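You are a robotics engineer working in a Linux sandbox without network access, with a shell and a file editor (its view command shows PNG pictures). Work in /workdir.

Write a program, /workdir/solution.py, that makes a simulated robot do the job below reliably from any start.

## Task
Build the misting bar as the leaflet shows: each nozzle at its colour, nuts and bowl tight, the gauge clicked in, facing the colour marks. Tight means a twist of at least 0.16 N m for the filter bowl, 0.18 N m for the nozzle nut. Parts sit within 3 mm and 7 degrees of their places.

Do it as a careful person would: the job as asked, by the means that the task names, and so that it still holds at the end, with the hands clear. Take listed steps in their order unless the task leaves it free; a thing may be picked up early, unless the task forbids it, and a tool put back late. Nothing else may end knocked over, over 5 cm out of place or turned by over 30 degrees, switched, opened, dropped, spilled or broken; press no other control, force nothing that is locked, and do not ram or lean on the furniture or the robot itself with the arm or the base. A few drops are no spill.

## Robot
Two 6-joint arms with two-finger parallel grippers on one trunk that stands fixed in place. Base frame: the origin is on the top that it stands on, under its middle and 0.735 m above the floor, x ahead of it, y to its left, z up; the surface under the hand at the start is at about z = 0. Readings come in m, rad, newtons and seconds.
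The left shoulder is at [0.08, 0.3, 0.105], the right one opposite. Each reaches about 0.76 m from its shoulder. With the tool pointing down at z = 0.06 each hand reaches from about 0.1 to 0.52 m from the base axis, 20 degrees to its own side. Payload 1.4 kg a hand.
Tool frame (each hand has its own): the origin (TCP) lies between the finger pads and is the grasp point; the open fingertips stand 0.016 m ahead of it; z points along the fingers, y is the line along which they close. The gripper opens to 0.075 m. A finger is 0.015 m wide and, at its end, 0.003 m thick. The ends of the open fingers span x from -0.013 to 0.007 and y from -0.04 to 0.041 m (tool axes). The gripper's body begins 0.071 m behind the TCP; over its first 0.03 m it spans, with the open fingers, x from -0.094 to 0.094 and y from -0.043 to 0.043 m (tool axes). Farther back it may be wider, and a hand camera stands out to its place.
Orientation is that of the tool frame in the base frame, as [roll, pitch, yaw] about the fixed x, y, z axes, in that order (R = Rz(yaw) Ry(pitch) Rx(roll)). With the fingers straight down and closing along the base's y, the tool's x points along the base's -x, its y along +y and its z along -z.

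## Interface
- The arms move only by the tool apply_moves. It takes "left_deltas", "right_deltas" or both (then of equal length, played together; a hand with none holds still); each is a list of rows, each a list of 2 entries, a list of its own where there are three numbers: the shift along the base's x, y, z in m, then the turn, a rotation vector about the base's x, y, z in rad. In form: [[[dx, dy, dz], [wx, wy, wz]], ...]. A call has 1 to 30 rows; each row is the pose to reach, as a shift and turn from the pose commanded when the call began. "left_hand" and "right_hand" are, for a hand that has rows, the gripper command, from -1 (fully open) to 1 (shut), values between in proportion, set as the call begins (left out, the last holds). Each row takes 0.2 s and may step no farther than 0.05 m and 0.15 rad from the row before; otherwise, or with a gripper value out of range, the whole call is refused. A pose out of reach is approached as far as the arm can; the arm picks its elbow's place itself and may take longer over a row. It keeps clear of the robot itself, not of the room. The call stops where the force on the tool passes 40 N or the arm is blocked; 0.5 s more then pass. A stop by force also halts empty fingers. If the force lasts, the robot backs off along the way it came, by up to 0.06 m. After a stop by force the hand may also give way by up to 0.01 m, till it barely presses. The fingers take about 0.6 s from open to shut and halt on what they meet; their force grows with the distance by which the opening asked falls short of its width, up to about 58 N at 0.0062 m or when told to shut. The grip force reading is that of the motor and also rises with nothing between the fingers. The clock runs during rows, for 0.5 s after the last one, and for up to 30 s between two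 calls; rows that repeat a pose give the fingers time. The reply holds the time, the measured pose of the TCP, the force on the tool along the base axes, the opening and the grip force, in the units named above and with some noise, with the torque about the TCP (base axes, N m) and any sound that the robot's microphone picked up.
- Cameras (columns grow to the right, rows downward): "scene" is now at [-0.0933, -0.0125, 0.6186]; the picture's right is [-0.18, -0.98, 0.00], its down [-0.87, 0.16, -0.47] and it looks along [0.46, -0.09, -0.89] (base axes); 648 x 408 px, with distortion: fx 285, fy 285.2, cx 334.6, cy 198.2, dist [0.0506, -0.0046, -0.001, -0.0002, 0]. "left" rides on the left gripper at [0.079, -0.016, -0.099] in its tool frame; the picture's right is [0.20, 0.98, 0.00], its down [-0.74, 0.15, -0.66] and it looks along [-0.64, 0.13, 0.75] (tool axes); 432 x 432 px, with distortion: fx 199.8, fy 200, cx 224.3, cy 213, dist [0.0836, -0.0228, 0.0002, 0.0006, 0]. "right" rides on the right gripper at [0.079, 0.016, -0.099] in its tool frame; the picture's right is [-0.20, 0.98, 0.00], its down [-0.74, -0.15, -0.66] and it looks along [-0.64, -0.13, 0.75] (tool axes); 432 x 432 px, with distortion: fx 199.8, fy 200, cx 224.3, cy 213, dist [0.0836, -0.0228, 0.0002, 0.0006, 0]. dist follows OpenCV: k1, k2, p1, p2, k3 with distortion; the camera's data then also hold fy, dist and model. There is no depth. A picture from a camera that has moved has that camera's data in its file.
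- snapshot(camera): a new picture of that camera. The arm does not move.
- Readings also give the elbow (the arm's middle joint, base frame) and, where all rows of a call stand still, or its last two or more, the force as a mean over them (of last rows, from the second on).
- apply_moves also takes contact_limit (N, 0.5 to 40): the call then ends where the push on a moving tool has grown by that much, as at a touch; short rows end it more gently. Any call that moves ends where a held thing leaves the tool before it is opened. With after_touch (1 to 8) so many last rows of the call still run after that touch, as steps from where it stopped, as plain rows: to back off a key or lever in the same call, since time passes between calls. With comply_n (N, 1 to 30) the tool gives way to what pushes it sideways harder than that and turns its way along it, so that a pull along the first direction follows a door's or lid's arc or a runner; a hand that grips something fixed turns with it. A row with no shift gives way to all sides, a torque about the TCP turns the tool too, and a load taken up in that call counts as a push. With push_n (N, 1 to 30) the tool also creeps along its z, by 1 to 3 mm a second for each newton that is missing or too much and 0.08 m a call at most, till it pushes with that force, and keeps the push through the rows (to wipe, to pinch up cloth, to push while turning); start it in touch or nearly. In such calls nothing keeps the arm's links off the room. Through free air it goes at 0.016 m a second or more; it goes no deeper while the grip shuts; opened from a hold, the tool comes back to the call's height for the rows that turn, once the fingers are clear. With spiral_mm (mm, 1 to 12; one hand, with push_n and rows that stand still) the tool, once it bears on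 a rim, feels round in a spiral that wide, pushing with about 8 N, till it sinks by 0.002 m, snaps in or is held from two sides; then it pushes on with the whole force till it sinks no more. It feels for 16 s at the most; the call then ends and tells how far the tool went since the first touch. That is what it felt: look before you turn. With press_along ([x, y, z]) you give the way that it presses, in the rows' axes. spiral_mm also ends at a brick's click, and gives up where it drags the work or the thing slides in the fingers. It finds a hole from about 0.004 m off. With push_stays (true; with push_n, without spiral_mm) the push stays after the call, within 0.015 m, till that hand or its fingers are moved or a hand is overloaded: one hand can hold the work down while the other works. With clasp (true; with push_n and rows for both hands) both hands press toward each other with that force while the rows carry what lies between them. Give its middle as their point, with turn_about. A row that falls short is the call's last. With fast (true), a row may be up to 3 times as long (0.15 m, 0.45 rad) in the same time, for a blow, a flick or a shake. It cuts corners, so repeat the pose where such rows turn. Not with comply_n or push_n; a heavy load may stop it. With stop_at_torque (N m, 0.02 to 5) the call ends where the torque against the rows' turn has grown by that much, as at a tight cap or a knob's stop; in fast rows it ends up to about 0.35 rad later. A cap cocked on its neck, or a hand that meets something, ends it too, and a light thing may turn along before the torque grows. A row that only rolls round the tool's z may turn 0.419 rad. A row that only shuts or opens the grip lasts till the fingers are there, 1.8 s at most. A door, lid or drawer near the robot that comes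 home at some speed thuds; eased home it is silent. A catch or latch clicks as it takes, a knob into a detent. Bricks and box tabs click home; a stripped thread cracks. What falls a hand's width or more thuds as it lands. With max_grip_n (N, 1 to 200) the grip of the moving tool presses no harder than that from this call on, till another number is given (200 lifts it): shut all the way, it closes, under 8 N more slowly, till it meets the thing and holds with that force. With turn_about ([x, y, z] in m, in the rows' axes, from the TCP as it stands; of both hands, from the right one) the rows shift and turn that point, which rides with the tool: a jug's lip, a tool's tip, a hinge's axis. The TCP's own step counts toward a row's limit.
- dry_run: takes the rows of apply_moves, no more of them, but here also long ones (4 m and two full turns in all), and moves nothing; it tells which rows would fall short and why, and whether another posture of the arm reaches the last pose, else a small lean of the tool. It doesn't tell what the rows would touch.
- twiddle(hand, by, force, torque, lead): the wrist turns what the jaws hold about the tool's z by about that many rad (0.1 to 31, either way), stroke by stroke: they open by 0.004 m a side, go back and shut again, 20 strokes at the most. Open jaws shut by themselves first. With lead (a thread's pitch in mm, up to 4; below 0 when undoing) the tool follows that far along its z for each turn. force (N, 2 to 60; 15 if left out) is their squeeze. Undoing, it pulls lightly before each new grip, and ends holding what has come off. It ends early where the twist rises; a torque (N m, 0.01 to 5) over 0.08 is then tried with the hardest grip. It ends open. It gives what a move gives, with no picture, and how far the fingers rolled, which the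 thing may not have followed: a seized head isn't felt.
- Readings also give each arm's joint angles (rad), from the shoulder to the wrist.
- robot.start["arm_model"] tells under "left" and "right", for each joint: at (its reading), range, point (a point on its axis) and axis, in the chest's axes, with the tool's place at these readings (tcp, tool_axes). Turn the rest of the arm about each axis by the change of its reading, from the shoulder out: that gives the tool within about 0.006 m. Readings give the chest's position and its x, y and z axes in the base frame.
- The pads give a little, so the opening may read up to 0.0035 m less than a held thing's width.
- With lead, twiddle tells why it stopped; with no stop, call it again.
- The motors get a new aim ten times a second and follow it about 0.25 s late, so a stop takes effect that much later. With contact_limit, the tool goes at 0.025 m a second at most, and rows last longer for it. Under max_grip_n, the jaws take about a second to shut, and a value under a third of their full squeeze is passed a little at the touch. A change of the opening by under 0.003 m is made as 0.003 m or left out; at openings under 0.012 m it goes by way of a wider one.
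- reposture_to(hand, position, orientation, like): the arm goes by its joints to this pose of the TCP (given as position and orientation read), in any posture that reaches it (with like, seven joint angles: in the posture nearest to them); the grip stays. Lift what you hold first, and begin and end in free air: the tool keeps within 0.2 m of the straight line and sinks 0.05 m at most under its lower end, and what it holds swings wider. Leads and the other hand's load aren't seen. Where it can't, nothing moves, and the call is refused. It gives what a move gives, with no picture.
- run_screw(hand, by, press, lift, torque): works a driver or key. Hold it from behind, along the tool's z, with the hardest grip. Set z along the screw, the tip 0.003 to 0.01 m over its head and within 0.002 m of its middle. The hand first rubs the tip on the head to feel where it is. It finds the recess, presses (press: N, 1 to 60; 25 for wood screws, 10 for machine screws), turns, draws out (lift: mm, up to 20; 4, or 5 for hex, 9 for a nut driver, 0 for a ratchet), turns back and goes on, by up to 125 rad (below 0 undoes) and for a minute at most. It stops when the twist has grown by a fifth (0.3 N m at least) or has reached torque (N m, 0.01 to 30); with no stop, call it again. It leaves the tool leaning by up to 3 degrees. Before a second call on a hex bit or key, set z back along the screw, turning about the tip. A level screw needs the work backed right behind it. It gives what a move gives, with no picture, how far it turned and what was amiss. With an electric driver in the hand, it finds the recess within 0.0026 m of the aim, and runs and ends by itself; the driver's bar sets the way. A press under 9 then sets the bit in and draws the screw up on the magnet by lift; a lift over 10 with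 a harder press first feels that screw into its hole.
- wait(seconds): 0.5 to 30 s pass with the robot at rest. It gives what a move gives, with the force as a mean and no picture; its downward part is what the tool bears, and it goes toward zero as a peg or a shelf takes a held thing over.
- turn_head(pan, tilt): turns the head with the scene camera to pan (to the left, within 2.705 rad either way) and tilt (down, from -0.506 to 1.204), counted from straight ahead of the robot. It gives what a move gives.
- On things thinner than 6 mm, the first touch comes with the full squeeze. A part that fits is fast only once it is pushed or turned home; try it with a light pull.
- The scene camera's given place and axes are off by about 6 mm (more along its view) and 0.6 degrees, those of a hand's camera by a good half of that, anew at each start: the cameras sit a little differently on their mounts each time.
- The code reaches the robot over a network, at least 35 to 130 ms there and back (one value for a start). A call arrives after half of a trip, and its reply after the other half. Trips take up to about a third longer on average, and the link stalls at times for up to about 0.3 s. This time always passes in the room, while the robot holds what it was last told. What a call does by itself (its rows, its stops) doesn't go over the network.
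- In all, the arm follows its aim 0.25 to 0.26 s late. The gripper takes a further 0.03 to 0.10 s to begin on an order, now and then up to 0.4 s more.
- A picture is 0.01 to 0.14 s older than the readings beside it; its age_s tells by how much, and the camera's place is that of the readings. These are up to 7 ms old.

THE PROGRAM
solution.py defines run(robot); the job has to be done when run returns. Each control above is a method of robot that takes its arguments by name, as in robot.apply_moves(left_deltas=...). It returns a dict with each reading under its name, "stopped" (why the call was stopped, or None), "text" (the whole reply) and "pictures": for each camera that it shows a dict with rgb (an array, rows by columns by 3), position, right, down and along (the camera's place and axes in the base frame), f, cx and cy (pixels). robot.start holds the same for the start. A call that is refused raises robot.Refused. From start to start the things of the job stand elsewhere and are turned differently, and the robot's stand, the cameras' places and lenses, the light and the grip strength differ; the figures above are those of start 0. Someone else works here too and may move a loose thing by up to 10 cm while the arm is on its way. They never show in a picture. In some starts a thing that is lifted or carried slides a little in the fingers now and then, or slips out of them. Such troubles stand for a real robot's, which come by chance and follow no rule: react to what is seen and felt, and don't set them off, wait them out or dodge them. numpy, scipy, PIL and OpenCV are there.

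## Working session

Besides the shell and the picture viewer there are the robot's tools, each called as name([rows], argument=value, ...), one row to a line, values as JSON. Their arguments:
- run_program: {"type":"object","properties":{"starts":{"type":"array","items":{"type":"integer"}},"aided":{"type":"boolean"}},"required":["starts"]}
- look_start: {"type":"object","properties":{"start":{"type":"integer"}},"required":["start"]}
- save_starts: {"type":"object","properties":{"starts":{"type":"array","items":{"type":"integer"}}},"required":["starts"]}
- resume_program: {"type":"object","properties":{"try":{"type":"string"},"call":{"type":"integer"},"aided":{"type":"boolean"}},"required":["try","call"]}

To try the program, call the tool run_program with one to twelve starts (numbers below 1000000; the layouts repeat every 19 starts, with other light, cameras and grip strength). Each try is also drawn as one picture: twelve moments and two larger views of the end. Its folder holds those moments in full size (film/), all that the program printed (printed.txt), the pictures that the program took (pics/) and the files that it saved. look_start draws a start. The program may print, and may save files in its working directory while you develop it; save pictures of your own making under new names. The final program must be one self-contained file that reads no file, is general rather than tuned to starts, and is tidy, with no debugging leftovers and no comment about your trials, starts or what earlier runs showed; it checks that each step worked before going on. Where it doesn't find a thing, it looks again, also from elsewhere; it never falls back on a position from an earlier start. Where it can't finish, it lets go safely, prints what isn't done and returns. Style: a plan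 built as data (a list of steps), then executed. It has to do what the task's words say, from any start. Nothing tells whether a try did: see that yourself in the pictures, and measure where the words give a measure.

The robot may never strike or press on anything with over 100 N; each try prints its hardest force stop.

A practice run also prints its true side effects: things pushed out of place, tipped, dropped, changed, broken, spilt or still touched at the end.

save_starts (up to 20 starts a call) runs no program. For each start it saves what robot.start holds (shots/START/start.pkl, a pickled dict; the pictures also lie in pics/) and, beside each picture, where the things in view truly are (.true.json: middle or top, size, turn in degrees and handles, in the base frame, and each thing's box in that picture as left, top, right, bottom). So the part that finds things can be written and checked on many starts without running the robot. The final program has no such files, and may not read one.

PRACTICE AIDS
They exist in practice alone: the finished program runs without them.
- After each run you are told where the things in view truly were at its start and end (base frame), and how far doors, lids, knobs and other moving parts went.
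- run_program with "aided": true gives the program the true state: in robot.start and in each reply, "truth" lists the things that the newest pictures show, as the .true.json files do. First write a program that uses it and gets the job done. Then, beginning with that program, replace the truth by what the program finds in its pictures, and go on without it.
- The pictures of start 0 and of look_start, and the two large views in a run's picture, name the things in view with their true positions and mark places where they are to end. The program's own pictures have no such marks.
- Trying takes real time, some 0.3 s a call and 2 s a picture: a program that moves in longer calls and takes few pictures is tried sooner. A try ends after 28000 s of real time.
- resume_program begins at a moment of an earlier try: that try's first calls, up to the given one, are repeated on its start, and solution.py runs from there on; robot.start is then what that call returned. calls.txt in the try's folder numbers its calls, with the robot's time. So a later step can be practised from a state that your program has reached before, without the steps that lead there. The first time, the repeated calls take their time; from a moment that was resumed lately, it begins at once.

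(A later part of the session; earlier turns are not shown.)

```bash
cd /workdir; cat src/ma_hands.py
```

```text
from m9_scout import *  # dev

# ---------------------------------------------------------------- taking and putting parts

PAD = np.array([0.001, 0, 0.01])


def moved_with(kind, tool, before, after):
    """The tool pose that holds a part at the pose after as this one holds it at the pose before."""
    centre = before.inv(tool(PAD))[2] * Z
    turn = turn_onto(before.axis, after.axis) if kind.round else after.R @ before.R.T
    return tool.turned(turn, before(centre)).shifted(after(centre) - before(centre))


class Handler(Scout):
    """Picks parts up, checks how they sit in the fingers, and puts them down or into holes."""

    @staticmethod
    def above(arm, tool, lift, rise):
        """Joint angles of the tool lifted straight up as far as it goes, and swung up to the whole rise."""
        path = arm.line(tool, tool.shifted(lift * Z))
        if not len(path):
            raise Setback(f"the {arm.hand} arm cannot reach that far")
        return np.vstack([arm.rig.swung(path[-1], PAD, tool(PAD)[2] + rise), path[::-1]])

    def withdraw(self, arm, rise):
        """Takes the hand straight up, as far as the arm has room."""
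        tool, terrain = arm.tool, self.bench.terrain()
        now, swung = self.planner.body_room(arm, np.array([arm.links, arm.rig.swung(arm.links, PAD, tool(PAD)[2] + rise)]), terrain)
        least = min(now, 0) - 0.006
        if tool.p[2] > 0.07 and swung > least:
            arm.swing(PAD, tool(PAD)[2] + rise, 0.008)
        else:
            way = self.above(arm, tool, min(rise, 0.025), rise)[::-1]
            arm.follow(way[np.cumprod(self.planner.body_room(arm, way, terrain) > least) > 0], 0.2)

    def approach(self, arm, part, tool, opening):
        """Brings the hand over the part and its pose up to date. Returns the tool pose that takes it as planned,
        or None if it has moved too far for that."""
        bench, before, middle, perch = self.bench, part.pose, part.middle, part.perch
        self.travel(arm, self.above(arm, tool, 0.02, 0.035)[0], opening)
        view, world = bench.look(arm), bench.world(part)
        bench.calibrate(arm, [view], sigmas=(0.002,) * 3 + (0.008,) * 3)
        if bench.finder.follow_up(part, view, world) < 1.2:
            shot(view, [part], f"doubt {part.sure:.2f}", part.middle)  # dev
            again = bench.finder.identify([part.kind], middle, [view], world, 0.02)
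            if again and again.sure > part.sure:
                part.pose, part.sure, part.perch = again.pose, again.sure, None
        shot(view, [part], f"recheck {part.sure:.2f}", part.middle)  # dev
        compare(f"recheck {part.sure:.2f}", part)  # dev
        if part.sure < 0.7:
            part.pose, part.perch = before, perch
            fit = bench.finder.refine(part, [view], world)
            if presence(part, fit, [view], world) < 0.45 or norm(part.middle - middle) > 0.005:
                bench.parts.remove(part)
        bench.audit(view)
        if part not in bench.parts:
            raise Setback(f"the {part.kind.name} is not where it was", middle)
        turn = angle_between(part.pose.axis, before.axis) if part.kind.round else norm(part.pose.minus(before)[3:])
        tool = moved_with(part.kind, tool, before, part.pose)
        if norm(part.middle - middle) < 0.014 and turn < 14 * DEG and joint_room(arm.rig.joints(tool)) > 0.02:
            return tool
        log("!!! has moved")  # dev
        return None

    def pick(self, arm, part, tool, width, opening):
        """Takes the part with the tool at this pose, as corrected by a last look, and lifts it."""
        bench, kind, before = self.bench, part.kind, part.pose
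        way = self.above(arm, tool, 0.02, 0.03)
        if min(self.planner.hand_room(arm, way, opening, bench.terrain(part)).min(),
               self.planner.body_room(arm, way, bench.terrain(part), leeway=1.0).min()) < -0.005:
            raise Setback(f"there is no room for the fingers at the {kind.name}")
        arm.follow(way[:max(len(way) - 2, 1)], 0.2)
        view = bench.look(arm)
        fit = bench.finder.refine(part, [view], bench.world(part), ((4, 3), (2, 2)))
        shot(view, [part], f"last {fit.quality:.2f} {fit.count}", part.middle)  # dev
        compare(f"last {fit.quality:.2f}", part)  # dev
        if fit.quality < 0.4:
            part.pose = before
        tool = moved_with(kind, tool, before, part.pose)
        arm.trim(PAD, tool(PAD), 0.0011, 2)
        left = arm.sink(PAD, tool(PAD)[2])
        log("pick at", mm(arm.tool(PAD) - tool(PAD)), (rotvec(arm.tool.R @ tool.R.T) / DEG).round(1))  # dev
        held = arm.tool.inv @ part.pose
        if left < 0.0045:
            arm.grip(0, 4, max_grip_n=kind.squeeze)
        log("gripped", arm.width, width)  # dev
        if not -0.004 < arm.width - width < 0.003:
            arm.grip(opening)
            self.withdraw(arm, 0.03)
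            raise Setback(f"the fingers missed the {kind.name}", part.middle)
        centre, spindle = held(held.inv(PAD)[2] * Z), held.R[:, 2 if kind.round else 0]
        held = held.turned(turn_onto(spindle, unit(spindle * [1, 0, 1])), centre).shifted(-Y * centre[1])
        arm.part, arm.in_hand, arm.as_gripped, arm.holding, arm.clearest = part, held, held, arm.width, 0.85
        bench.parts.remove(part)
        part.seat = part.perch = None
        self.withdraw(arm, 0.03)
        if not self.measure_hold(arm, bench.look(arm), True):
            print(f"the {kind.name} is hard to see between the fingers")

    def measure_hold(self, arm, view, fresh=False):
        """Measures how the part sits between the fingers. Returns whether the picture showed it.

        Unless it is fresh from the grip, a part that has moved has most likely slid along its own axis."""
        part, tool, world, before = arm.part, arm.tool, self.bench.world(), arm.in_hand
        upward = unit(before.axis * [1, 0, 1])
        sideways = np.cross(Y, upward)
        axes = tool.R @ np.array([sideways, Y, upward]).T
        shifts = (0.0018, 0.0004, 0.0013) if fresh else (0.0008, 0.0004, 0.0025)
        turns = ({STRAINER: 0.06, GAUGE: 0.08, BOWL: 0.03}.get(part.kind, 0.015), 0.06, 0.02)

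        def fitted(start, anchor, reaches=(4, 3, 2, 2), gap=1.5):
            body = Body(part.model, tool @ start, shadowed=True)
            prior = prior_about(tool(PAD), body.pose.p, shifts + turns, axes)
            fit = fit_body(body, [view], world, prior, reaches, tool @ anchor, gap)
            return fit.quality * min(fit.count / 40, 1), tool.inv @ body.pose

        def moved(pose):
            return norm(pose(part.model.points) - before(part.model.points), axis=1).mean()

        def worth(found):
            return found[0] - 10 * moved(found[1])

        quality, held = fitted(before, arm.as_gripped)
        if quality < arm.clearest - 0.1 or moved(held) > 0.002:
            log("   doubt hold %.2f" % quality, mm(moved(held)))  # dev
            slides = [*itertools.product((0, -5, 5), repeat=2), (-10, 0), (0, -9), (0, 9)]
            starts = [before.turned(about(Y, tip * DEG), PAD).shifted((up * upward + side * sideways) * MM)
                      for tip in (0, -11, 11) for up, side in slides]
            starts += [before.turned(about(sideways, 3 * skew * turns[0]), PAD) for skew in (-1, 1)]
            rough = sorted((fitted(start, start, (5, 2), 2.5) for start in starts), key=worth)[-3:]
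            other, slid = max((fitted(start, start) for _, start in rough), key=worth)
            if other > max(quality + 0.12, 0.5):
                quality, held, arm.as_gripped = other, slid, slid
            arm.clearest = np.clip(quality + 0.03, 0.6, arm.clearest)
        if quality > 0.35:
            arm.in_hand = held
            arm.as_gripped = held if fresh else arm.as_gripped
        part.pose = tool @ arm.in_hand
        change, S.q = held.minus(before), quality  # dev
        shot(view, [Body(part.model, part.pose, shadowed=True)], f"held {quality:.2f}", part.middle, 0.04)  # dev
        compare(f"held {quality:.2f} {mm(change[:3])} {(change[3:] / DEG).round(1)}", part)  # dev
        return quality > 0.35

    def let_go(self, arm, part, pose, rise=0.03):
        """Opens the fingers, notes that the part is now at this pose, and takes the hand up."""
        arm.part, part.pose = None, pose
        self.bench.parts.append(part)
        arm.grip(min(arm.width + 0.013, arm.OPEN))
        self.withdraw(arm, rise)

    def put_pose(self, arm, station):
        tool = self.planner.put_pose(arm, station, self.bench.terrain())
        if tool is None:
            raise Setback(f"the {arm.part.kind.name} cannot be put there as it is held")
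        return tool

    def put_down(self, arm, station):
        """Sets the held part on the board."""
        bench, part = self.bench, arm.part
        self.travel(arm, self.above(arm, self.put_pose(arm, station), 0.015, 0.025)[0])
        view = bench.look(arm)
        self.measure_hold(arm, view)
        tool = self.put_pose(arm, station)
        way = self.above(arm, tool, 0.015, 0.02)
        self.travel(arm, way[0])
        arm.follow(way[:-1], 0.15)
        points = arm.in_hand(part.model.points)
        lowest = points[tool(points)[:, 2].argmin()]
        left = arm.sink(lowest, tool(lowest)[2] - 0.005, 1.0, 0.004)
        log("put down", mm(left - 0.005), "tip %.0f" % (angle_between((arm.tool @ arm.in_hand).axis, Z) / DEG))  # dev
        shift = (arm.tool @ arm.in_hand)(part.model.centre) - station.pose(part.model.centre)
        self.let_go(arm, part, station.pose.shifted(shift * [1, 1, 0]))

    def sight_hole(self, arm, hole):
        """Measures the held part and the hole in one picture. Returns the picture and the mouth's place."""
        view = self.bench.look(arm)
        self.measure_hold(arm, view)
        seen = self.bench.sight(hole.body, view, [arm.part])
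        if hole.body is self.bench.bar and (seen is None or norm(seen.pose(hole.mouth) - hole.body.pose(hole.mouth)) > 0.006):
            raise Setback("the bar has moved", bar_moved=True)
        seen = seen or hole.body
        shot(view, [arm.part, seen], "hover", seen.pose(hole.mouth), 0.03, 256)  # dev
        return view, seen.pose(hole.mouth)

    def line_up(self, arm, hole, height, offset, tolerance):
        """Hovers with the foot at this height over the hole, where a swing takes it in. Returns the mouth's place."""
        mouth = hole.body.pose(hole.mouth)
        for look in range(3):
            above = arm.tool(arm.in_hand.p)[2] - mouth[2] - height
            if abs(above) > 0.0015:
                arm.swing(arm.in_hand.p, mouth[2] + height)
                arm.rest()
            mouth = self.sight_hole(arm, hole)[1]
            miss = arm.miss(arm.in_hand.p, mouth + offset)
            log("  line up", mm(miss), mm(arm.tool(arm.in_hand.p)[2] - mouth[2]), "tip %.1f" % (arm.part.tip / DEG))  # dev
            if norm(miss) < tolerance * (1 + look / 3) or look == 2:
                break
            arm.trim(arm.in_hand.p, mouth + offset, 0.7 * tolerance)
        return mouth

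    def bring_over(self, arm, station):
        """Carries the held part over a hole, so that it comes to stand as planned when it swings down to the mouth."""
        bench, hole = self.bench, station.hole
        for _ in range(3):
            mouth = hole.body.pose(hole.mouth)
            tool = self.put_pose(arm, station)
            meant, landing = tool @ arm.in_hand, arm.line(tool, tool.shifted(hole.depth * Z))[-1]
            self.travel(arm, arm.rig.swung(landing, arm.in_hand.p, mouth[2] + hole.hovers[0] + 0.01))
            view, mouth = self.sight_hole(arm, hole)
            if hole.under and bench.gone(hole.under, view, 0.4):
                raise Setback(f"the {hole.under.kind.name} has left its place", mouth)
            landed = arm.rig.tool(arm.rig.swung(arm.links, arm.in_hand.p, mouth[2])) @ arm.in_hand
            turn = angle_between(landed.axis, meant.axis) if arm.part.kind.round else norm(landed.minus(meant)[3:])
            log("  over", mm(landed.p - mouth), "turn %.1f" % (turn / DEG), "lean %.0f" % (angle_between(meant.axis, Z) / DEG), "tool %.0f" % (angle_between(tool.axis, -Z) / DEG))  # dev
            if turn < 3 * DEG + station.slack / 3 and norm(landed.p - mouth) < 0.007:
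                return

    def feed(self, arm, station, mouth, needed):
        """Lowers the held part's foot into a hole, feeling for it if it meets the rim. Returns whether it is in."""
        foot, reach, caught = arm.in_hand.p, max(station.hole.depth + 0.001, needed + 0.0015), False
        for _ in range(3):
            sunk = reach - arm.sink(foot, mouth[2] - reach, 2.0, 0.0045)
            log("  sunk", mm(sunk), mm(arm.tool(foot) - mouth), "bearing %.1f" % arm.bearing, caught)  # dev
            if sunk > needed - 0.0035 * caught:
                return True
            caught = S.scrub(arm, foot) if station.filling else False  # dev
            if not caught:  # dev
                break  # dev
            continue  # dev
            caught = station.filling and arm.scrub(foot, 0.0028)
            if not caught:
                break
        return False

    def enter(self, arm, station, needed):
        """Feeds the held part's foot into a hole, at least this deep."""
        hole = station.hole
        self.bring_over(arm, station)
        for height in hole.hovers[:-1]:
            self.line_up(arm, hole, height, np.zeros(3), 0.0015)
        for tap in range(5):
            offset = about(Z, 2.1 * tap) @ X * 0.002 * (tap > 1)
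            mouth = self.line_up(arm, hole, hole.hovers[-1], offset, 0.8 * hole.play)
            log("  tap", tap)  # dev
            if self.feed(arm, station, mouth, needed):
                self.sight_hole(arm, hole)  # dev
                return
            view, mouth = self.sight_hole(arm, hole)
            foot = arm.tool(arm.in_hand.p)
            along = (foot - view.pose.p) * (mouth[2] - foot[2]) / (foot - view.pose.p)[2]
            log("  touch", mm(foot - mouth), mm(along))  # dev
            if norm(along) < 0.005 and len(hole.hovers) == 1 and station.filling:
                arm.in_hand = arm.as_gripped = arm.in_hand.shifted(along @ arm.tool.R)
        self.withdraw(arm, hole.hovers[0] + 0.01)
        raise Setback(f"the {arm.part.kind.name} does not go in")

    def set_aside(self, arm, station):
        """Leaves the held part at a station on its way."""
        if station.hole:
            self.enter(arm, station, 0.6 * station.hole.depth - 0.009 * np.sin(station.slack))
            self.let_go(arm, arm.part, station.pose)
        else:
            self.put_down(arm, station)

    def fetch(self, part, goal, shunned):
        """Returns the arm that holds the part fit for the goal, after putting it down and taking it anew if need be."""
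        for _ in range(8):
            way = self.planner.way(part, goal, self.bench.waystations(part), self.bench.terrain(part), shunned)
            if way is None:
                self.bench.parts.remove(part)
                raise Setback(f"there is no way to take the {part.kind.name}", part.middle)
            arm, tool, width, opening, station = way
            log("--- leg", arm.hand, "tilt %.0f" % (grasps_of(part.kind).tilt[S.grasp[0]] / DEG), "style", grasps_of(part.kind).style[S.grasp[0]], S.grasp[1:], "total %.1f" % S.total, arm.rig.joints(tool).round(2), "goal" if station is goal else (mm(station.pose.p), bool(station.hole)))  # dev
            shunned.append((arm, tool))
            tool = self.approach(arm, part, tool, opening)
            if tool is None:
                shunned.pop()
                continue
            self.pick(arm, part, tool, width, opening)
            if station is goal:
                return arm
            self.set_aside(arm, station)
            shunned.clear()
        raise Setback(f"the {part.kind.name} does not come to lie as needed")

    def locate(self, part, place, views, leaning):
        """Fits a part to the views, at or above this place on the bar, and also leaning there if asked.
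        Returns how well the views bear it out."""
        world, fits = self.bench.world(), []
        starts = [(place.shifted(rise * Z), 10 * rise) for rise in (0, 0.004, 0.009)]
        starts += [(place.turned(about(about(Z, way) @ X, 16 * DEG), place.p).shifted(0.003 * Z), 0.15)
                   for way in np.arange(6) * np.pi / 3 if leaning]
        for part.pose, doubt in starts:
            fit = fit_body(part, views, world, stiffness((0.0015, 0.0015, 0.004, 0.06, 0.06, 0.2)), (5, 3, 2, 2), gap=1.5)
            fits.append((presence(part, fit, views, world) - doubt, part.pose))
        quality, part.pose = max(fits, key=lambda f: f[0])
        return quality

    def inspect(self, arm, part, seat, leeway):
        """Looks at a part that should be at this seat on the bar, and from other sides while in doubt.
        Returns how well the pictures bear it out, and whether it sits right, give or take the leeway in height."""
        bench, place, taken, views, verdict = self.bench, self.bench.bar.pose @ seat, [], [], None
        for look in range(3):
            part.pose = place
            view = bench.look(arm) if arm and not look else self.look_at(part.middle, taken, arm and [arm])
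            taken += [view] * bool(view)
            seen = view and bench.sight(bench.bar, view)
            if seen and norm(seen.pose(seat.p) - place.p) < 0.006:
                view.carry(bench.bar.pose @ seen.pose.inv @ view.pose)
                views.append(view)
            if views:
                quality, off = self.locate(part, place, views, len(views) > 1), part.pose.minus(place)
                verdict = quality, (norm(off[:2]) < 0.0025 and abs(off[2]) < leeway
                                    and norm(off[3:5] if part.kind.round else off[3:]) < 6.5 * DEG)
                shot(views[-1], [part], f"inspect {quality:.2f}", part.middle)  # dev
                compare(f"inspect {len(views)} {quality:.2f} {mm(off[:3])} {verdict[1]}", part)  # dev
                if verdict[1] and quality > 0.5 or len(views) > 1 and quality < 0.1:
                    break
        if verdict is None:
            raise Setback("the bar has moved", bar_moved=True)
        return verdict

    def come_over(self, arm, part, tools, opening):
        """Brings the hand over a part on the bar. Returns the tool poses as corrected by a look at the bar."""
        bench = self.bench
        self.make_way(arm, arm.rig.joints(tools))
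        self.travel(arm, self.above(arm, tools[0], 0, 0.04)[0], opening)
        seen = bench.sight(bench.bar, bench.look(arm))
        if seen is None or norm(seen.pose(part.seat.p) - bench.bar.pose(part.seat.p)) > 0.006:
            raise Setback("the bar has moved", bar_moved=True)
        return tools.shifted(seen.pose(part.seat.p) - bench.bar.pose(part.seat.p))

    def twist(self, arm, part, tools, squeeze, pace, limit):
        """Grips a part at the first tool pose, turns it through the others unless the twist grows to the limit,
        and lets go. Returns how far the fingers rolled and the twist at the end."""
        width, start = part.kind.turning[0] * MM, tools[0](PAD)
        log("  at", mm(arm.tool(PAD) - start))  # dev
        arm.trim(PAD, start, 0.002, 2)
        if abs(arm.tool(PAD)[2] - start[2]) > 0.003:
            arm.swing(PAD, start[2])
        arm.grip(0, max_grip_n=squeeze)
        held, roll = -0.004 < arm.width - width < 0.003, arm.q[5]
        stopped = held and arm.follow(arm.rig.joints(tools), pace, (-2.5 * Z, PAD), stop_at_torque=limit)
        rolled, twist = abs(arm.q[5] - roll), np.inf if stopped else arm.moment[2]
        log("  stroke", squeeze, arm.width, "turned %.0f" % (rolled / DEG), mm(arm.tool(PAD) - tools[-1](PAD)), arm.force, arm.moment, twist)  # dev
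        arm.grip(width + 0.014)
        if not held:
            self.withdraw(arm, 0.04)
            raise Setback(f"the fingers lost the {part.kind.name}", part.middle)
        return rolled, twist

    def screw(self, part, torque, most):
        """Runs a part down its thread with a light grip, then tightens it slowly with a firm one until the twist
        is this torque above that of free turning. Returns the arm and how far it turned, or None after the most."""
        bench, (width, _, light, firm) = self.bench, part.kind.turning
        stroke = self.planner.stroke(part.kind, bench.bar.pose(part.seat.p) - 0.003 * Z, bench.terrain(part))
        if stroke is None:
            raise Setback(f"there is no room to turn the {part.kind.name}")
        arm, tools = stroke
        log("stroke", arm.hand, 5 * len(tools.p), "tilt %.0f" % (angle_between(tools.axis[0], -Z) / DEG))  # dev
        tools = self.come_over(arm, part, tools, width * MM + 0.014)
        rolls, middle = arm.rig.joints(tools)[:, 5], len(tools.p) // 2
        arm.follow(arm.rig.joints(tools[:1]), 0.2)
        turned, idle, drift, seated, tight = 0.0, 0.18, np.zeros(3), False, False
        for count in range(40):
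            first, now = (middle - 3) * seated, abs(rolls - arm.q[5]).argmin()
            way = tools[np.linspace(now, first, abs(now - first) + 1).astype(int)]
            if count and seated:
                arm.follow(arm.rig.joints(way), 0.7)
            elif count:
                arm.follow(arm.rig.joints(way.shifted(-np.linspace(0 * drift, drift, len(way.p)))))
                drift = np.clip(drift + 0.8 * (arm.tool(PAD) - tools[0](PAD)) * (now > middle), -0.006, 0.006)
            if seated:
                rolled, twist = self.twist(arm, part, tools[first:first + 7], firm, 0.2, idle + torque + 0.1)
            else:
                rolled, twist = self.twist(arm, part, tools, light, 1.0, torque)
            turned, idle = turned + rolled, np.clip(twist, 0.08, idle)
            tight, seated = seated and twist > idle + torque, twist > idle + torque / 2
            if tight or turned > most and not seated:
                break
        self.withdraw(arm, 0.04)
        return arm, turned if tight else None

    def bear_down(self, arm, point, forces):
        """Presses a point of the tool straight down, harder and harder, until there is a click."""
        arm.clicked = False
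        top = arm.tool(point)  # dev
        try:
            for force in itertools.takewhile(lambda _: not arm.clicked, forces):
                arm.send(np.tile(arm.q + arm.strain(arm.q, -force * Z, point), (2, 1)))
                log("  push", force, mm(arm.tool(point) - top), arm.force, arm.clicked)  # dev
        except Setback as setback:
            print(setback)
        arm.rest()
        return arm.clicked

    def push_in(self, arm, pose):
        """Turns the held part in its socket to face like this pose and pushes it in. Returns whether it clicked."""
        tool, foot = arm.tool, arm.in_hand.p
        turn = pose.minus(tool @ arm.in_hand)[5]
        log("  facing %.1f" % (turn / DEG))  # dev
        if abs(turn) > 1.5 * DEG:
            arm.follow(arm.line(tool, tool.turned(about(Z, turn), tool(foot))), 0.15)
        arm.grip(0, 2, max_grip_n=55)
        return self.bear_down(arm, foot, np.arange(8, 29, 4))

    def press(self, part):
        """Presses on the gauge's rim with both fingertips until it clicks in."""
        bench, opening, tips = self.bench, 0.022, np.array([0.001, 0, 0.016])
        R = np.array([about(Z, spin * DEG) @ about(Y, tilt * DEG) @ DOWN for spin in (0, 180) for tilt in range(-30, 31, 5)])
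        tools = bench.bar.pose @ part.seat @ Pose(0.062 * Z - R @ tips, R)
        costs = np.array([self.planner.rate(arm, tools, np.full(len(R), opening), Station(None, 0.0, gap=0.0),
                                            bench.terrain(part)) for arm in self.arms])
        if costs.min() == np.inf:
            raise Setback("the gauge's top is out of reach")
        a, best = np.unravel_index(costs.argmin(), costs.shape)
        arm = self.arms[a]
        rim = self.come_over(arm, part, tools[[best]], opening)[0](tips)
        arm.swing(tips, rim[2] + 0.008)
        arm.trim(tips, rim, 0.0012)
        left = arm.sink(tips, rim[2] - 0.006)
        log("  on rim", mm(arm.tool(tips) - rim))  # dev
        clicked = left > 0.002 and self.bear_down(arm, tips, np.arange(12, 37, 4))
        self.withdraw(arm, 0.035)
        if not clicked:
            raise Setback("the gauge does not click in", part.middle)
```

```bash
cd /workdir
cp -r src old/src_ctx9a; cat src/mb_job.py; cat src/m6_arm.py
```

```text
from ma_hands import *  # dev
import traceback  # dev

# ---------------------------------------------------------------- the plan and its execution

@dataclass(eq=False)
class Step:
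    """One part to be fitted. Heights are those of its foot over the table, in mm.

    y: its port along the bar. mouth: where it enters. release: where it is let go. rest: where it then stays.
    home: where it is when fastened. torque: the twist with which it is screwed down; without, it is clicked in.
    hovers: the heights over the mouth at which it is lined up. tilt: how far the tool may lean from its axis.
    under: the step whose part lies beneath it. The other fields tell how the work on it has gone."""
    name: str
    kind: Kind
    y: float
    mouth: float
    release: float
    rest: float
    home: float = None
    torque: float = 0.0
    hovers: tuple = (4,)
    tilt: float = 50
    under: "Step" = None
    part: Part = None
    turned: float = 0.0
    setbacks: int = 0
    reached: bool = False
    troubled: bool = False

    @property
    def leeway(self):
        """How much higher or lower than expected the part may rest."""
        return 0.008 if self.home else 0.0025

    def seat(self, height):
        return Pose(np.array([0, self.y, height]) * MM)

    def station(self, bench):
        under = self.under and self.under.part
        centre = under.seat.p if under and under.kind is STRAINER else self.seat(0).p
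        hole = Hole(bench.bar, np.r_[centre[:2], self.mouth * MM], (self.mouth - self.release) * MM,
                    tuple(height * MM for height in self.hovers), under=under)
        return Station(bench.bar.pose @ Pose(hole.mouth - hole.depth * Z), hole.depth, tilt=self.tilt * DEG, gap=0.011, hole=hole)


def make_plan(marks):
    """The leaflet's steps in their order. marks: the colours of the marks from the filter's end on."""
    screen = Step("screen in the filter head", SCREEN, FILTER_Y, PORT_TOP, 69, 68.5)
    bowl = Step("bowl screwed over the screen", BOWL, FILTER_Y, PORT_TOP, 76, 76.5, 69.5, 0.26, (47, 6), 20, screen)
    strainers = [Step(f"strainer in the {colour} port", STRAINER, y, PORT_TOP, 68, 62.8) for colour, y in zip(marks, PORT_Y)]
    nozzles = [Step(f"{colour} nozzle on its strainer", NOZZLES[colour], step.y, 83.6, 79.8, 79.8, tilt=35, under=step)
               for colour, step in zip(marks, strainers)]
    nuts = [Step(f"nut screwed over the {colour} nozzle", NUT, step.y, PORT_TOP, 75.5, 75.5, 68.7, 0.26, (35, 13), 25, step)
            for colour, step in zip(marks, nozzles)]
    gauge = Step("gauge clicked in, facing the marks", GAUGE, GAUGE_Y, GAUGE_TOP, 65, 63, 62.5, tilt=35)
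    return [screen, bowl, *strainers, *nozzles, *nuts, gauge]


class Job(Handler):
    """Carries the steps out, and tries each again from what the cameras show when it fails."""

    ATTEMPTS, THREAD = 10, 1200 * DEG

    def __init__(self, robot):
        super().__init__(robot)
        self.plan, self.setback, self.last_seen, self.shunned = [], None, None, []

    def seated(self, step):
        return step.part in self.bench.parts and step.part.seat is not None

    def done(self, step):
        return self.seated(step) and (step.part.fast or not step.home)

    def loose_part(self, step):
        """The loose part of the step's kind that lies best, looked for anew if none is known."""
        for search in (False, True):
            if search:
                self.search_again(step.kind, self.last_seen)
            parts = [part for part in self.bench.parts if part.kind is step.kind and not part.seat]
            if parts:
                goal = self.bench.bar.pose(step.seat(step.rest).p)
                return min(parts, key=lambda part: norm(part.middle - goal) + 0.1 * part.tip)
        raise Setback(f"the {step.kind.name} is nowhere to be seen")

    def approve(self, arm, step, height, leeway, trust=0.25):
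        """Sees that the step's part sits at this height, give or take the leeway. Returns whether it is there at all.

        trust: how little the pictures need to bear it out."""
        bench, part, wanted = self.bench, step.part, step.seat(height)
        quality, right = self.inspect(arm, part, wanted, leeway)
        if quality < trust:
            bench.parts.remove(part)
        elif quality > 0.42 and not right:
            part.seat, part.perch = None, part.pose
        else:
            part.seat = wanted.shifted(np.clip((bench.bar.pose.inv @ part.pose).p - wanted.p, -0.0006, 0.0006) * [1, 1, 0])
        bench.move_bar(bench.bar.pose)
        if part.perch:
            raise Setback(f"the {step.kind.name} does not sit right", part.middle)
        return quality >= trust

    def confirm(self, arm, step, height, leeway):
        if not self.approve(arm, step, height, leeway):
            raise Setback(f"the {step.kind.name} is not in its place", step.part.middle)

    def adopt(self, step):
        """Looks whether a part that went missing during this step has come to rest at its seat."""
        step.part = Part(step.kind.model, self.bench.bar.pose @ step.seat(step.rest), kind=step.kind)
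        self.bench.parts.append(step.part)
        try:
            return self.approve(None, step, step.rest, step.leeway, 0.45)
        finally:
            if not (step.part.seat or step.part.perch) and step.part in self.bench.parts:
                self.bench.parts.remove(step.part)

    def fit(self, step):
        """Brings a part to its seat."""
        if step.reached and step.kind in self.bench.missing() and self.adopt(step):
            return
        bench, goal, part = self.bench, step.station(self.bench), self.loose_part(step)
        arm = self.fetch(part, goal, self.shunned)
        step.reached = True
        self.enter(arm, goal, np.clip(goal.hole.depth - 0.0007, 0.0032, 0.005))
        clicked = step.kind is GAUGE and self.push_in(arm, goal.pose)
        step.part, step.turned, part.seat, part.fast = part, 0.0, step.seat(step.rest), clicked
        self.let_go(arm, part, bench.bar.pose @ part.seat, 0.035)
        if clicked:
            self.settle(step)
        else:
            self.confirm(arm, step, step.rest, step.leeway)

    def fasten(self, step):
        """Screws or presses a part home."""
        if step.troubled:
            self.confirm(None, step, (step.rest + step.home) / 2, step.leeway + 0.003)
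        if step.torque:
            arm, turned = self.screw(step.part, step.torque, 1.5 * self.THREAD)
            if turned is None:
                raise Setback(f"the {step.kind.name} does not come tight", step.part.middle)
            step.turned += turned
            if step.turned < self.THREAD / 2:
                self.confirm(arm, step, step.home, 0.005)
        else:
            self.press(step.part)
        self.settle(step)

    def settle(self, step):
        """Notes that the step's part is home."""
        step.part.fast, step.part.seat = True, step.seat(step.home)
        self.bench.move_bar(self.bench.bar.pose)

    def put_away(self, arm):
        """Sets down what the hand holds, at the first free place where it can."""
        standing, lying = self.bench.waystations(arm.part)
        stations = [Station(each.pose, slack=slack) for slack in (10 * DEG, 45 * DEG, 90 * DEG)
                    for each in standing + lying if not each.hole]
        station = next((each for each in stations if self.planner.put_pose(arm, each, self.bench.terrain())), None)
        if station is None:
            raise Setback(f"there is no place to put the {arm.part.kind.name}")
        self.put_down(arm, station)

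    def recover(self, setback):
        """Frees the hands and finds the bar again if it is in doubt."""
        self.last_seen = setback.place
        for arm in self.arms:
            if arm.shut and not arm.part:
                arm.grip(min(arm.width + 0.014, arm.OPEN))
            if self.planner.hand_room(arm, arm.links[None], arm.width, self.bench.terrain(), self.load(arm))[0] < 0.004:
                self.withdraw(arm, 0.035)
        if setback.bar_moved:
            self.follow_bar()
        for arm in self.arms:
            if arm.part:
                self.put_away(arm)

    def attempt(self, name, action):
        """Recovers from the last setback, if any, and does the action. Returns whether that went well."""
        try:
            if self.setback and self.plan:
                self.recover(self.setback)
            self.setback = None
            checkpoint(self, name)  # dev
            action()
        except Exception as error:
            self.setback = error if isinstance(error, Setback) else Setback(str(error))
            log("!!!", error if isinstance(error, Setback) else traceback.format_exc())  # dev
            print(f"{name}: {error}")
        return self.setback is None

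    def prepare(self):
        """Looks the bench over and makes the plan."""
        if any(self.attempt("survey", self.survey) for _ in range(3)):
            self.plan = make_plan(self.bench.marks)

    def work(self):
        """Goes on with the first step that is not done, until all are or one keeps failing."""
        while (step := next((step for step in self.plan if not self.done(step)), None)) and step.setbacks < self.ATTEMPTS:
            step.troubled = not self.attempt(step.name, lambda: (self.fasten if self.seated(step) else self.fit)(step))
            step.setbacks += step.troubled
            if not step.troubled:
                self.shunned.clear()

    def finish(self):
        """Sets down whatever is still held, raises the hands clear and tells what is not done."""
        for arm in self.arms if self.bench.bar else ():
            any(self.attempt("clearing the hands", lambda: self.retire(arm)) for _ in range(3))
        undone = [step.name for step in self.plan if not self.done(step)] if self.plan else ["any of the steps"]
        print("Not done: " + "; ".join(undone) if undone else "The misting bar is built.")


def run(robot):
    cv2.setNumThreads(1)
    job = Job(robot)
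    job.prepare()
    job.work()
    job.finish()
from m5_find import *  # dev

# ---------------------------------------------------------------- driving a soft arm

class Setback(Exception):
    """Something did not go as planned; the step is tried again from what the cameras show."""

    def __init__(self, what, place=None, bar_moved=False):
        super().__init__(what)
        self.place, self.bar_moved = place, bar_moved


def subdivided(hand, path, shift, turn):
    """The joint path with points put in so that the tool steps no farther than this."""
    while True:
        tools = forward(hand, path)
        steps = np.maximum(norm(np.diff(tools.p, axis=0), axis=1) / shift,
                           norm(rotvec(tools.R[1:] @ np.swapaxes(tools.R[:-1], 1, 2)), axis=1) / turn)
        steps = np.maximum(steps, abs(np.diff(path, axis=0)).max(1) / (1.5 * turn))
        if steps.max() <= 1:
            return path
        path = np.concatenate([path[:1]] + [np.linspace(a, b, int(n) + 2)[1:] for a, b, n in zip(path, path[1:], steps)])


def paced(hand, path, pace):
    """Points along a joint path, one for each row, that start briskly and ease to a stop."""
    path = subdivided(hand, path, 0.01, 0.03)
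    tools = forward(hand, path)
    steps = np.maximum(norm(np.diff(tools.p, axis=0), axis=1) / 0.045,
                       norm(rotvec(tools.R[1:] @ np.swapaxes(tools.R[:-1], 1, 2)), axis=1) / 0.135)
    along = np.r_[0, np.cumsum(np.maximum(steps, abs(np.diff(path, axis=0)).max(1) / 0.2) + 1e-9)]
    left, step = [0.0], 0.06
    while left[-1] < along[-1]:
        left.append(left[-1] + min(step, pace, 0.6 * (along[-1] - left[-1]) + 0.3))
        step *= 2.2
    marks = along[-1] * (1 - np.array(left[::-1]) / left[-1])
    return np.stack([np.interp(marks, along, joint) for joint in path.T], 1)


class Arm:
    """One arm: its readings, its last command, and moves that allow for the friction and play of its joints."""

    PLAY = np.array([0.17, 0.08, 0.02, 0.03, 0.12, 0.09]) * DEG
    FRICTION = np.array([7.2, 6, 6, 12, 15.2, 15]) * 1e-3
    DRAG = np.array([0, 2.2, 2.2, 6, 0, 0]) * 1e-3
    SCATTER = np.array([0.002, 0.002, 0.002, 0.0012, 0.0012, 0.0012])
    STIFFNESS = np.array([80.0, 80, 80, 10, 10, 10])
    DITHER = np.r_[np.repeat(np.linspace(1.5, 0.6, 6) * (-1.0) ** np.arange(6), 2), 0]
    OPEN = 0.075

    def __init__(self, robot, hand):
        self.robot, self.hand, self.other, self.clicked, self.shut = robot, hand, None, False, False
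        self.note(robot.start)
        self.aim, self.aim_known, self.play = self.q, False, np.zeros(6)
        self.rig = Rig(hand, self.reading.inv @ View(robot.start["pictures"][hand]).pose)
        self.sightings, self.finger_sightings = {}, {}
        self.part = self.in_hand = self.as_gripped = self.holding = self.clearest = None

    def note(self, reply):
        def read(name):
            return np.array(reply[f"{self.hand}_{name}"])

        self.reading = Pose(read("position"), Rotation.from_euler("xyz", read("orientation")).as_matrix())
        joints, solved = np.delete(read("joint angles"), 2), inverse(self.hand, self.reading)
        self.q = solved if abs(solved - joints).max() < 0.006 else joints
        self.width, self.force, self.moment = float(read("width")), read("wrist_force"), read("moment")
        self.clicked |= any(sound in reply.get("text", "").partition("heard")[2] for sound in ("snap", "click"))
        return reply

    @property
    def links(self):
        return self.q - self.play

    @property
    def tool(self):
        return self.rig.tool(self.links)

    def friction(self, q=None):
        """How far each joint lags behind its command when it moves, and how far it sags besides."""
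        load = self.DRAG * gravity_load(self.hand, self.q if q is None else q)
        return self.FRICTION + abs(load), 0.18 * load

    @property
    def lean(self):
        """Which way the command pulls each joint: 1 or -1 where it is about to move."""
        lag, sag = self.friction()
        return (self.aim + sag - self.q) / lag

    def anchor(self, q=None):
        """Gives the arm an absolute command, so that later rows start from a known pose. Needs free air."""
        q = np.clip(self.q if q is None else q, LIMITS[:, 0] + 0.01, LIMITS[:, 1] - 0.01)
        pose = forward(self.hand, q)
        try:
            self.note(self.robot.reposture_to(hand=self.hand, position=pose.p.tolist(), like=np.insert(q, 2, 0).tolist(),
                                              orientation=Rotation.from_matrix(pose.R).as_euler("xyz").tolist()))
            self.aim, self.aim_known = q, True
        except self.robot.Refused as refusal:
            print(f"the {self.hand} arm keeps its last command: {refusal}")

    def _take_up_play(self, before, aims):
        q, play, travel, lag = before, self.play, 0, self.friction()[0]
        for aim in aims:
            step = np.clip(q, aim - lag, aim + lag) - q
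            q, play, travel = q + step, np.clip(play + step, -self.PLAY, self.PLAY), travel + abs(step)
        self.play = np.where(travel > 0.01, play, np.clip(self.play + self.q - before, -self.PLAY, self.PLAY))

    def _play_rows(self, rows, options):
        """One call. Returns what was amiss, or None. A stop sets both arms' commands to where they are."""
        before, deltas = self.q, forward(self.hand, rows).minus(forward(self.hand, self.aim)).reshape(-1, 2, 3)
        reply = self.note(self.robot.apply_moves(**{f"{self.hand}_deltas": deltas.tolist()}, **options))
        self.aim, short = rows[-1], "out of reach" in reply["text"]
        self._take_up_play(before, rows)
        record(self)  # dev
        if reply["stopped"] or short:
            for arm in (self, self.other):
                arm.note(reply)
                arm.aim, arm.aim_known = arm.q, False
        if "leant on" in reply["text"] or short and abs(self.q - rows[-1]).max() > 0.06:
            return reply["stopped"] or "blocked"
        return reply["stopped"]

    def send(self, aims, width=None, **options):
        """Commands these joint angles, one row each. Returns whether a torque that was asked for ended the move."""
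        aims = np.clip(aims, LIMITS[:, 0] - 0.02, LIMITS[:, 1] + 0.02)
        aims = subdivided(self.hand, np.vstack([self.aim, aims]), 0.049, 0.148)[1:]
        if width is not None:
            options[f"{self.hand}_hand"], self.shut = float(np.clip(1 - 2 * width / self.OPEN, -1, 1)), width == 0
        for rows in np.array_split(aims, (len(aims) + 29) // 30):
            way, amiss = np.vstack([self.q, rows]), self._play_rows(rows, options)
            if self.part and (amiss and "left the tool" in amiss or self.width < self.holding - 0.006):
                name, self.part = self.part.kind.name, None
                raise Setback(f"the {name} slipped out of the fingers", self.tool.p)
            if amiss and "torque" in amiss:
                return True
            if amiss and "blocked" in amiss:
                refuge = way[max(norm(way - self.q, axis=1).argmin() - 3, 0)]
                refuge = refuge + self.friction()[0] * np.clip((refuge - self.q) / 0.003, -1, 1)
                self._play_rows(subdivided(self.hand, np.array([self.aim, refuge]), 0.03, 0.1)[1:31], {})
            if amiss:
                raise Setback(f"the {self.hand} arm was stopped: {amiss.partition(';')[0]}")
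        return False

    def follow(self, path, pace=1.0, push=None, **options):
        """Takes the links through these joint angles, leading each joint by what its friction holds back.

        push: a force to exert meanwhile, and the point of the tool where it acts."""
        path = paced(self.hand, np.vstack([self.links, path]), pace)
        (lags, sags), lean = self.friction(path), np.clip(self.lean, -1, 1)
        slack, aims = self.aim + sags[0] - self.links - (lags[0] + self.PLAY) * lean, []
        for before, q, lag, sag in zip(path, path[1:], lags[1:], sags[1:]):
            lean = np.clip(lean + (q - before) / 0.003, -1, 1)
            slack = slack * np.clip(1 - abs(q - before) / 0.01, 0, 1)
            aims.append(q + (lag + self.PLAY) * lean - sag + slack + (self.strain(q, *push) if push else 0))
        return self.send(np.array(aims), **options)

    def strain(self, q, force, point):
        """How far the command must lie beyond the joints for a point of the tool to exert this force."""
        return force @ self.rig.slopes(q, point) / self.STIFFNESS

    def line(self, start, goal):
        """Joint angles along the straight way between two tool poses, as far as it is in reach."""
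        change = goal.minus(start)
        share = np.linspace(0, 1, int(max(norm(change[:3]) / 0.006, norm(change[3:]) / 0.05)) + 2)[:, None]
        path = self.rig.joints(Pose(start.p + share * change[:3], rot(share * change[3:]) @ start.R))
        room = joint_room(path)
        return path[np.cumprod(room > np.clip(room[0] - 0.005, -0.06, -0.01)) > 0]

    def rest(self):
        """Takes the strain off the joints."""
        self.send(self.q[None])

    def grip(self, width, rows=3, **options):
        """Sets the opening with the arm at rest, and once more if the call is cut short."""
        held = self.part
        try:
            self.send(np.tile(self.q, (rows, 1)), width=width, **options)
        except Setback:
            if held:
                raise
            self.send(np.tile(self.q, (rows, 1)), width=width, **options)

    def swing(self, point, height, step=0.004, ease=True):
        """Takes a point of the tool to a height with the shoulder alone, which leaves the other joints undisturbed."""
        change, (lag, sag) = (self.rig.swung(self.links, point, height) - self.links)[1], self.friction()
        begin = self.q[1] - sag[1] + np.sign(change) * lag[1] * max(np.sign(change) * self.lean[1], 0.85)
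        share = np.linspace(0, 1, int(abs(height - self.tool(point)[2]) / step) + 3)[1:]
        aims = np.tile(self.q if ease else self.aim, (len(share), 1))
        aims[:, 1] = begin + change * (1 - (1 - share) ** 1.6)
        self.send(aims)

    @property
    def bearing(self):
        """Roughly the force with which the shoulder presses down, beyond its friction."""
        return ((self.lean - 1) * self.friction()[0] * self.STIFFNESS)[1] / norm((self.reading.p - shoulder(self.hand))[:2])

    def sink(self, point, height, force=2.0, stage=0.006):
        """Swings a point of the tool down in stages, to a height or until it bears on something or the wrist gives.
        Returns what is left."""
        for count in range(12):
            before, above = self.q, self.tool(point)[2] - height
            if above < 0.0007:
                break
            self.swing(point, height + max(above - stage, 0), 0.0025, ease=not count)
            given = self.rig.slopes(self.links, point)[2, 2:] @ (self.q - before)[2:]
            log("    sink", mm(self.tool(point)[2] - height), mm(given), "%.1f" % self.bearing) if S.fine else 0  # dev
            if self.bearing > force or given > max(0.4 * min(above, stage), 0.0008):
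                break
        return self.tool(point)[2] - height

    def scrub(self, point, reach):
        """Feels for a hole near a point of the tool that bears on its rim: lifts it, sets it down this far to one side
        and zigzags it lightly across to the other. Returns whether it sank in or was caught on the way."""
        start, J = self.tool(point), self.rig.slopes(self.links, point)
        along = np.eye(6)[3] * np.copysign(1 / norm(J[:2, 3]), J[2, 3])
        level, across = -SHOULDER * (J[2] @ along) / J[2, 1], 1 / norm(J[:2, 0])
        way, up = unit(J @ (along + level)), self.rig.swung(self.links, point, start[2] + 0.002)
        self.follow([up, up - reach * (along + level)], 0.06)
        self.sink(point, start[2] - 0.003, 1.2, 0.003)
        middle, swerve, progress = self.q[0], 1, np.linspace(0, 0.0022, 10)[1:, None]
        for _ in range(7):
            moved, (lag, sag) = self.tool(point) - start, self.friction()
            drag = (np.sign(along[3]) * self.lean[3] - 1) * lag[3]
            log("    scrub along %.1f across %.1f z %.1f drag %.0f" % (moved @ way / MM, np.cross(Z, way) @ moved / MM, moved[2] / MM, drag * 1e3), "%.1f" % self.bearing, mm(self.q[0] - middle) / across)  # dev
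            if moved[2] < -0.0014 or drag > 0.032:
                return True
            if moved @ way > reach:
                break
            aims = self.q + progress * (along + level)
            aims[:, 1] += lag[1] - sag[1] + 0.0018 * across
            aims[:, 3] += np.sign(along[3]) * (lag[3] + max(drag, 0)) - sag[3]
            aims[:, 0] = middle + swerve * (lag[0] + self.PLAY[0] + 1.2 * reach * across) * np.repeat([1, -1, 1], 3)
            self.send(aims)
            swerve = -swerve
        return False

    def miss(self, point, target):
        """How far beside the target a swing would take a point of the tool."""
        return (target - self.rig.tool(self.rig.swung(self.links, point, target[2]))(point))[:2]

    def trim(self, point, target, tolerance, tries=3):
        """Shakes a joint or two into the place from which a swing takes a point of the tool to the target."""
        trail = []  # dev
        for _ in range(tries):
            miss = self.miss(point, target)
            trail.append(mm(miss))  # dev
            if norm(miss) < tolerance:
                break
            if norm(miss) > 0.025:
                raise Setback(f"the {self.hand} hand is too far off its aim")
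            J = self.rig.slopes(self.rig.swung(self.links, point, target[2]), point)
            J = J[:2] - np.outer(J[:2, 1] / J[2, 1], J[2])
            choices = []
            for joints in map(list, itertools.chain(*(itertools.combinations((0, 2, 3, 4, 5), n) for n in (1, 2)))):
                A = J[:, joints]
                change = np.linalg.solve(A.T @ A + 4e-5 * np.eye(len(joints)), A.T @ miss)
                scatter = ((A * self.SCATTER[joints]) ** 2).sum()
                choices.append((norm(miss - A @ change) ** 2 + scatter + 1e-4 * change @ change, joints, change))
            _, joints, change = min(choices, key=lambda c: c[0])
            trail.append(joints)  # dev
            aims, (lag, sag) = np.tile(self.q, (len(self.DITHER), 1)), self.friction()
            aims[:, joints] = (self.links - sag)[joints] + change + np.outer(self.DITHER, np.copysign(lag[joints], change))
            self.send(aims)
            self.play[joints] = 0
        log("   trim", *trail, mm(self.miss(point, target)))  # dev
```

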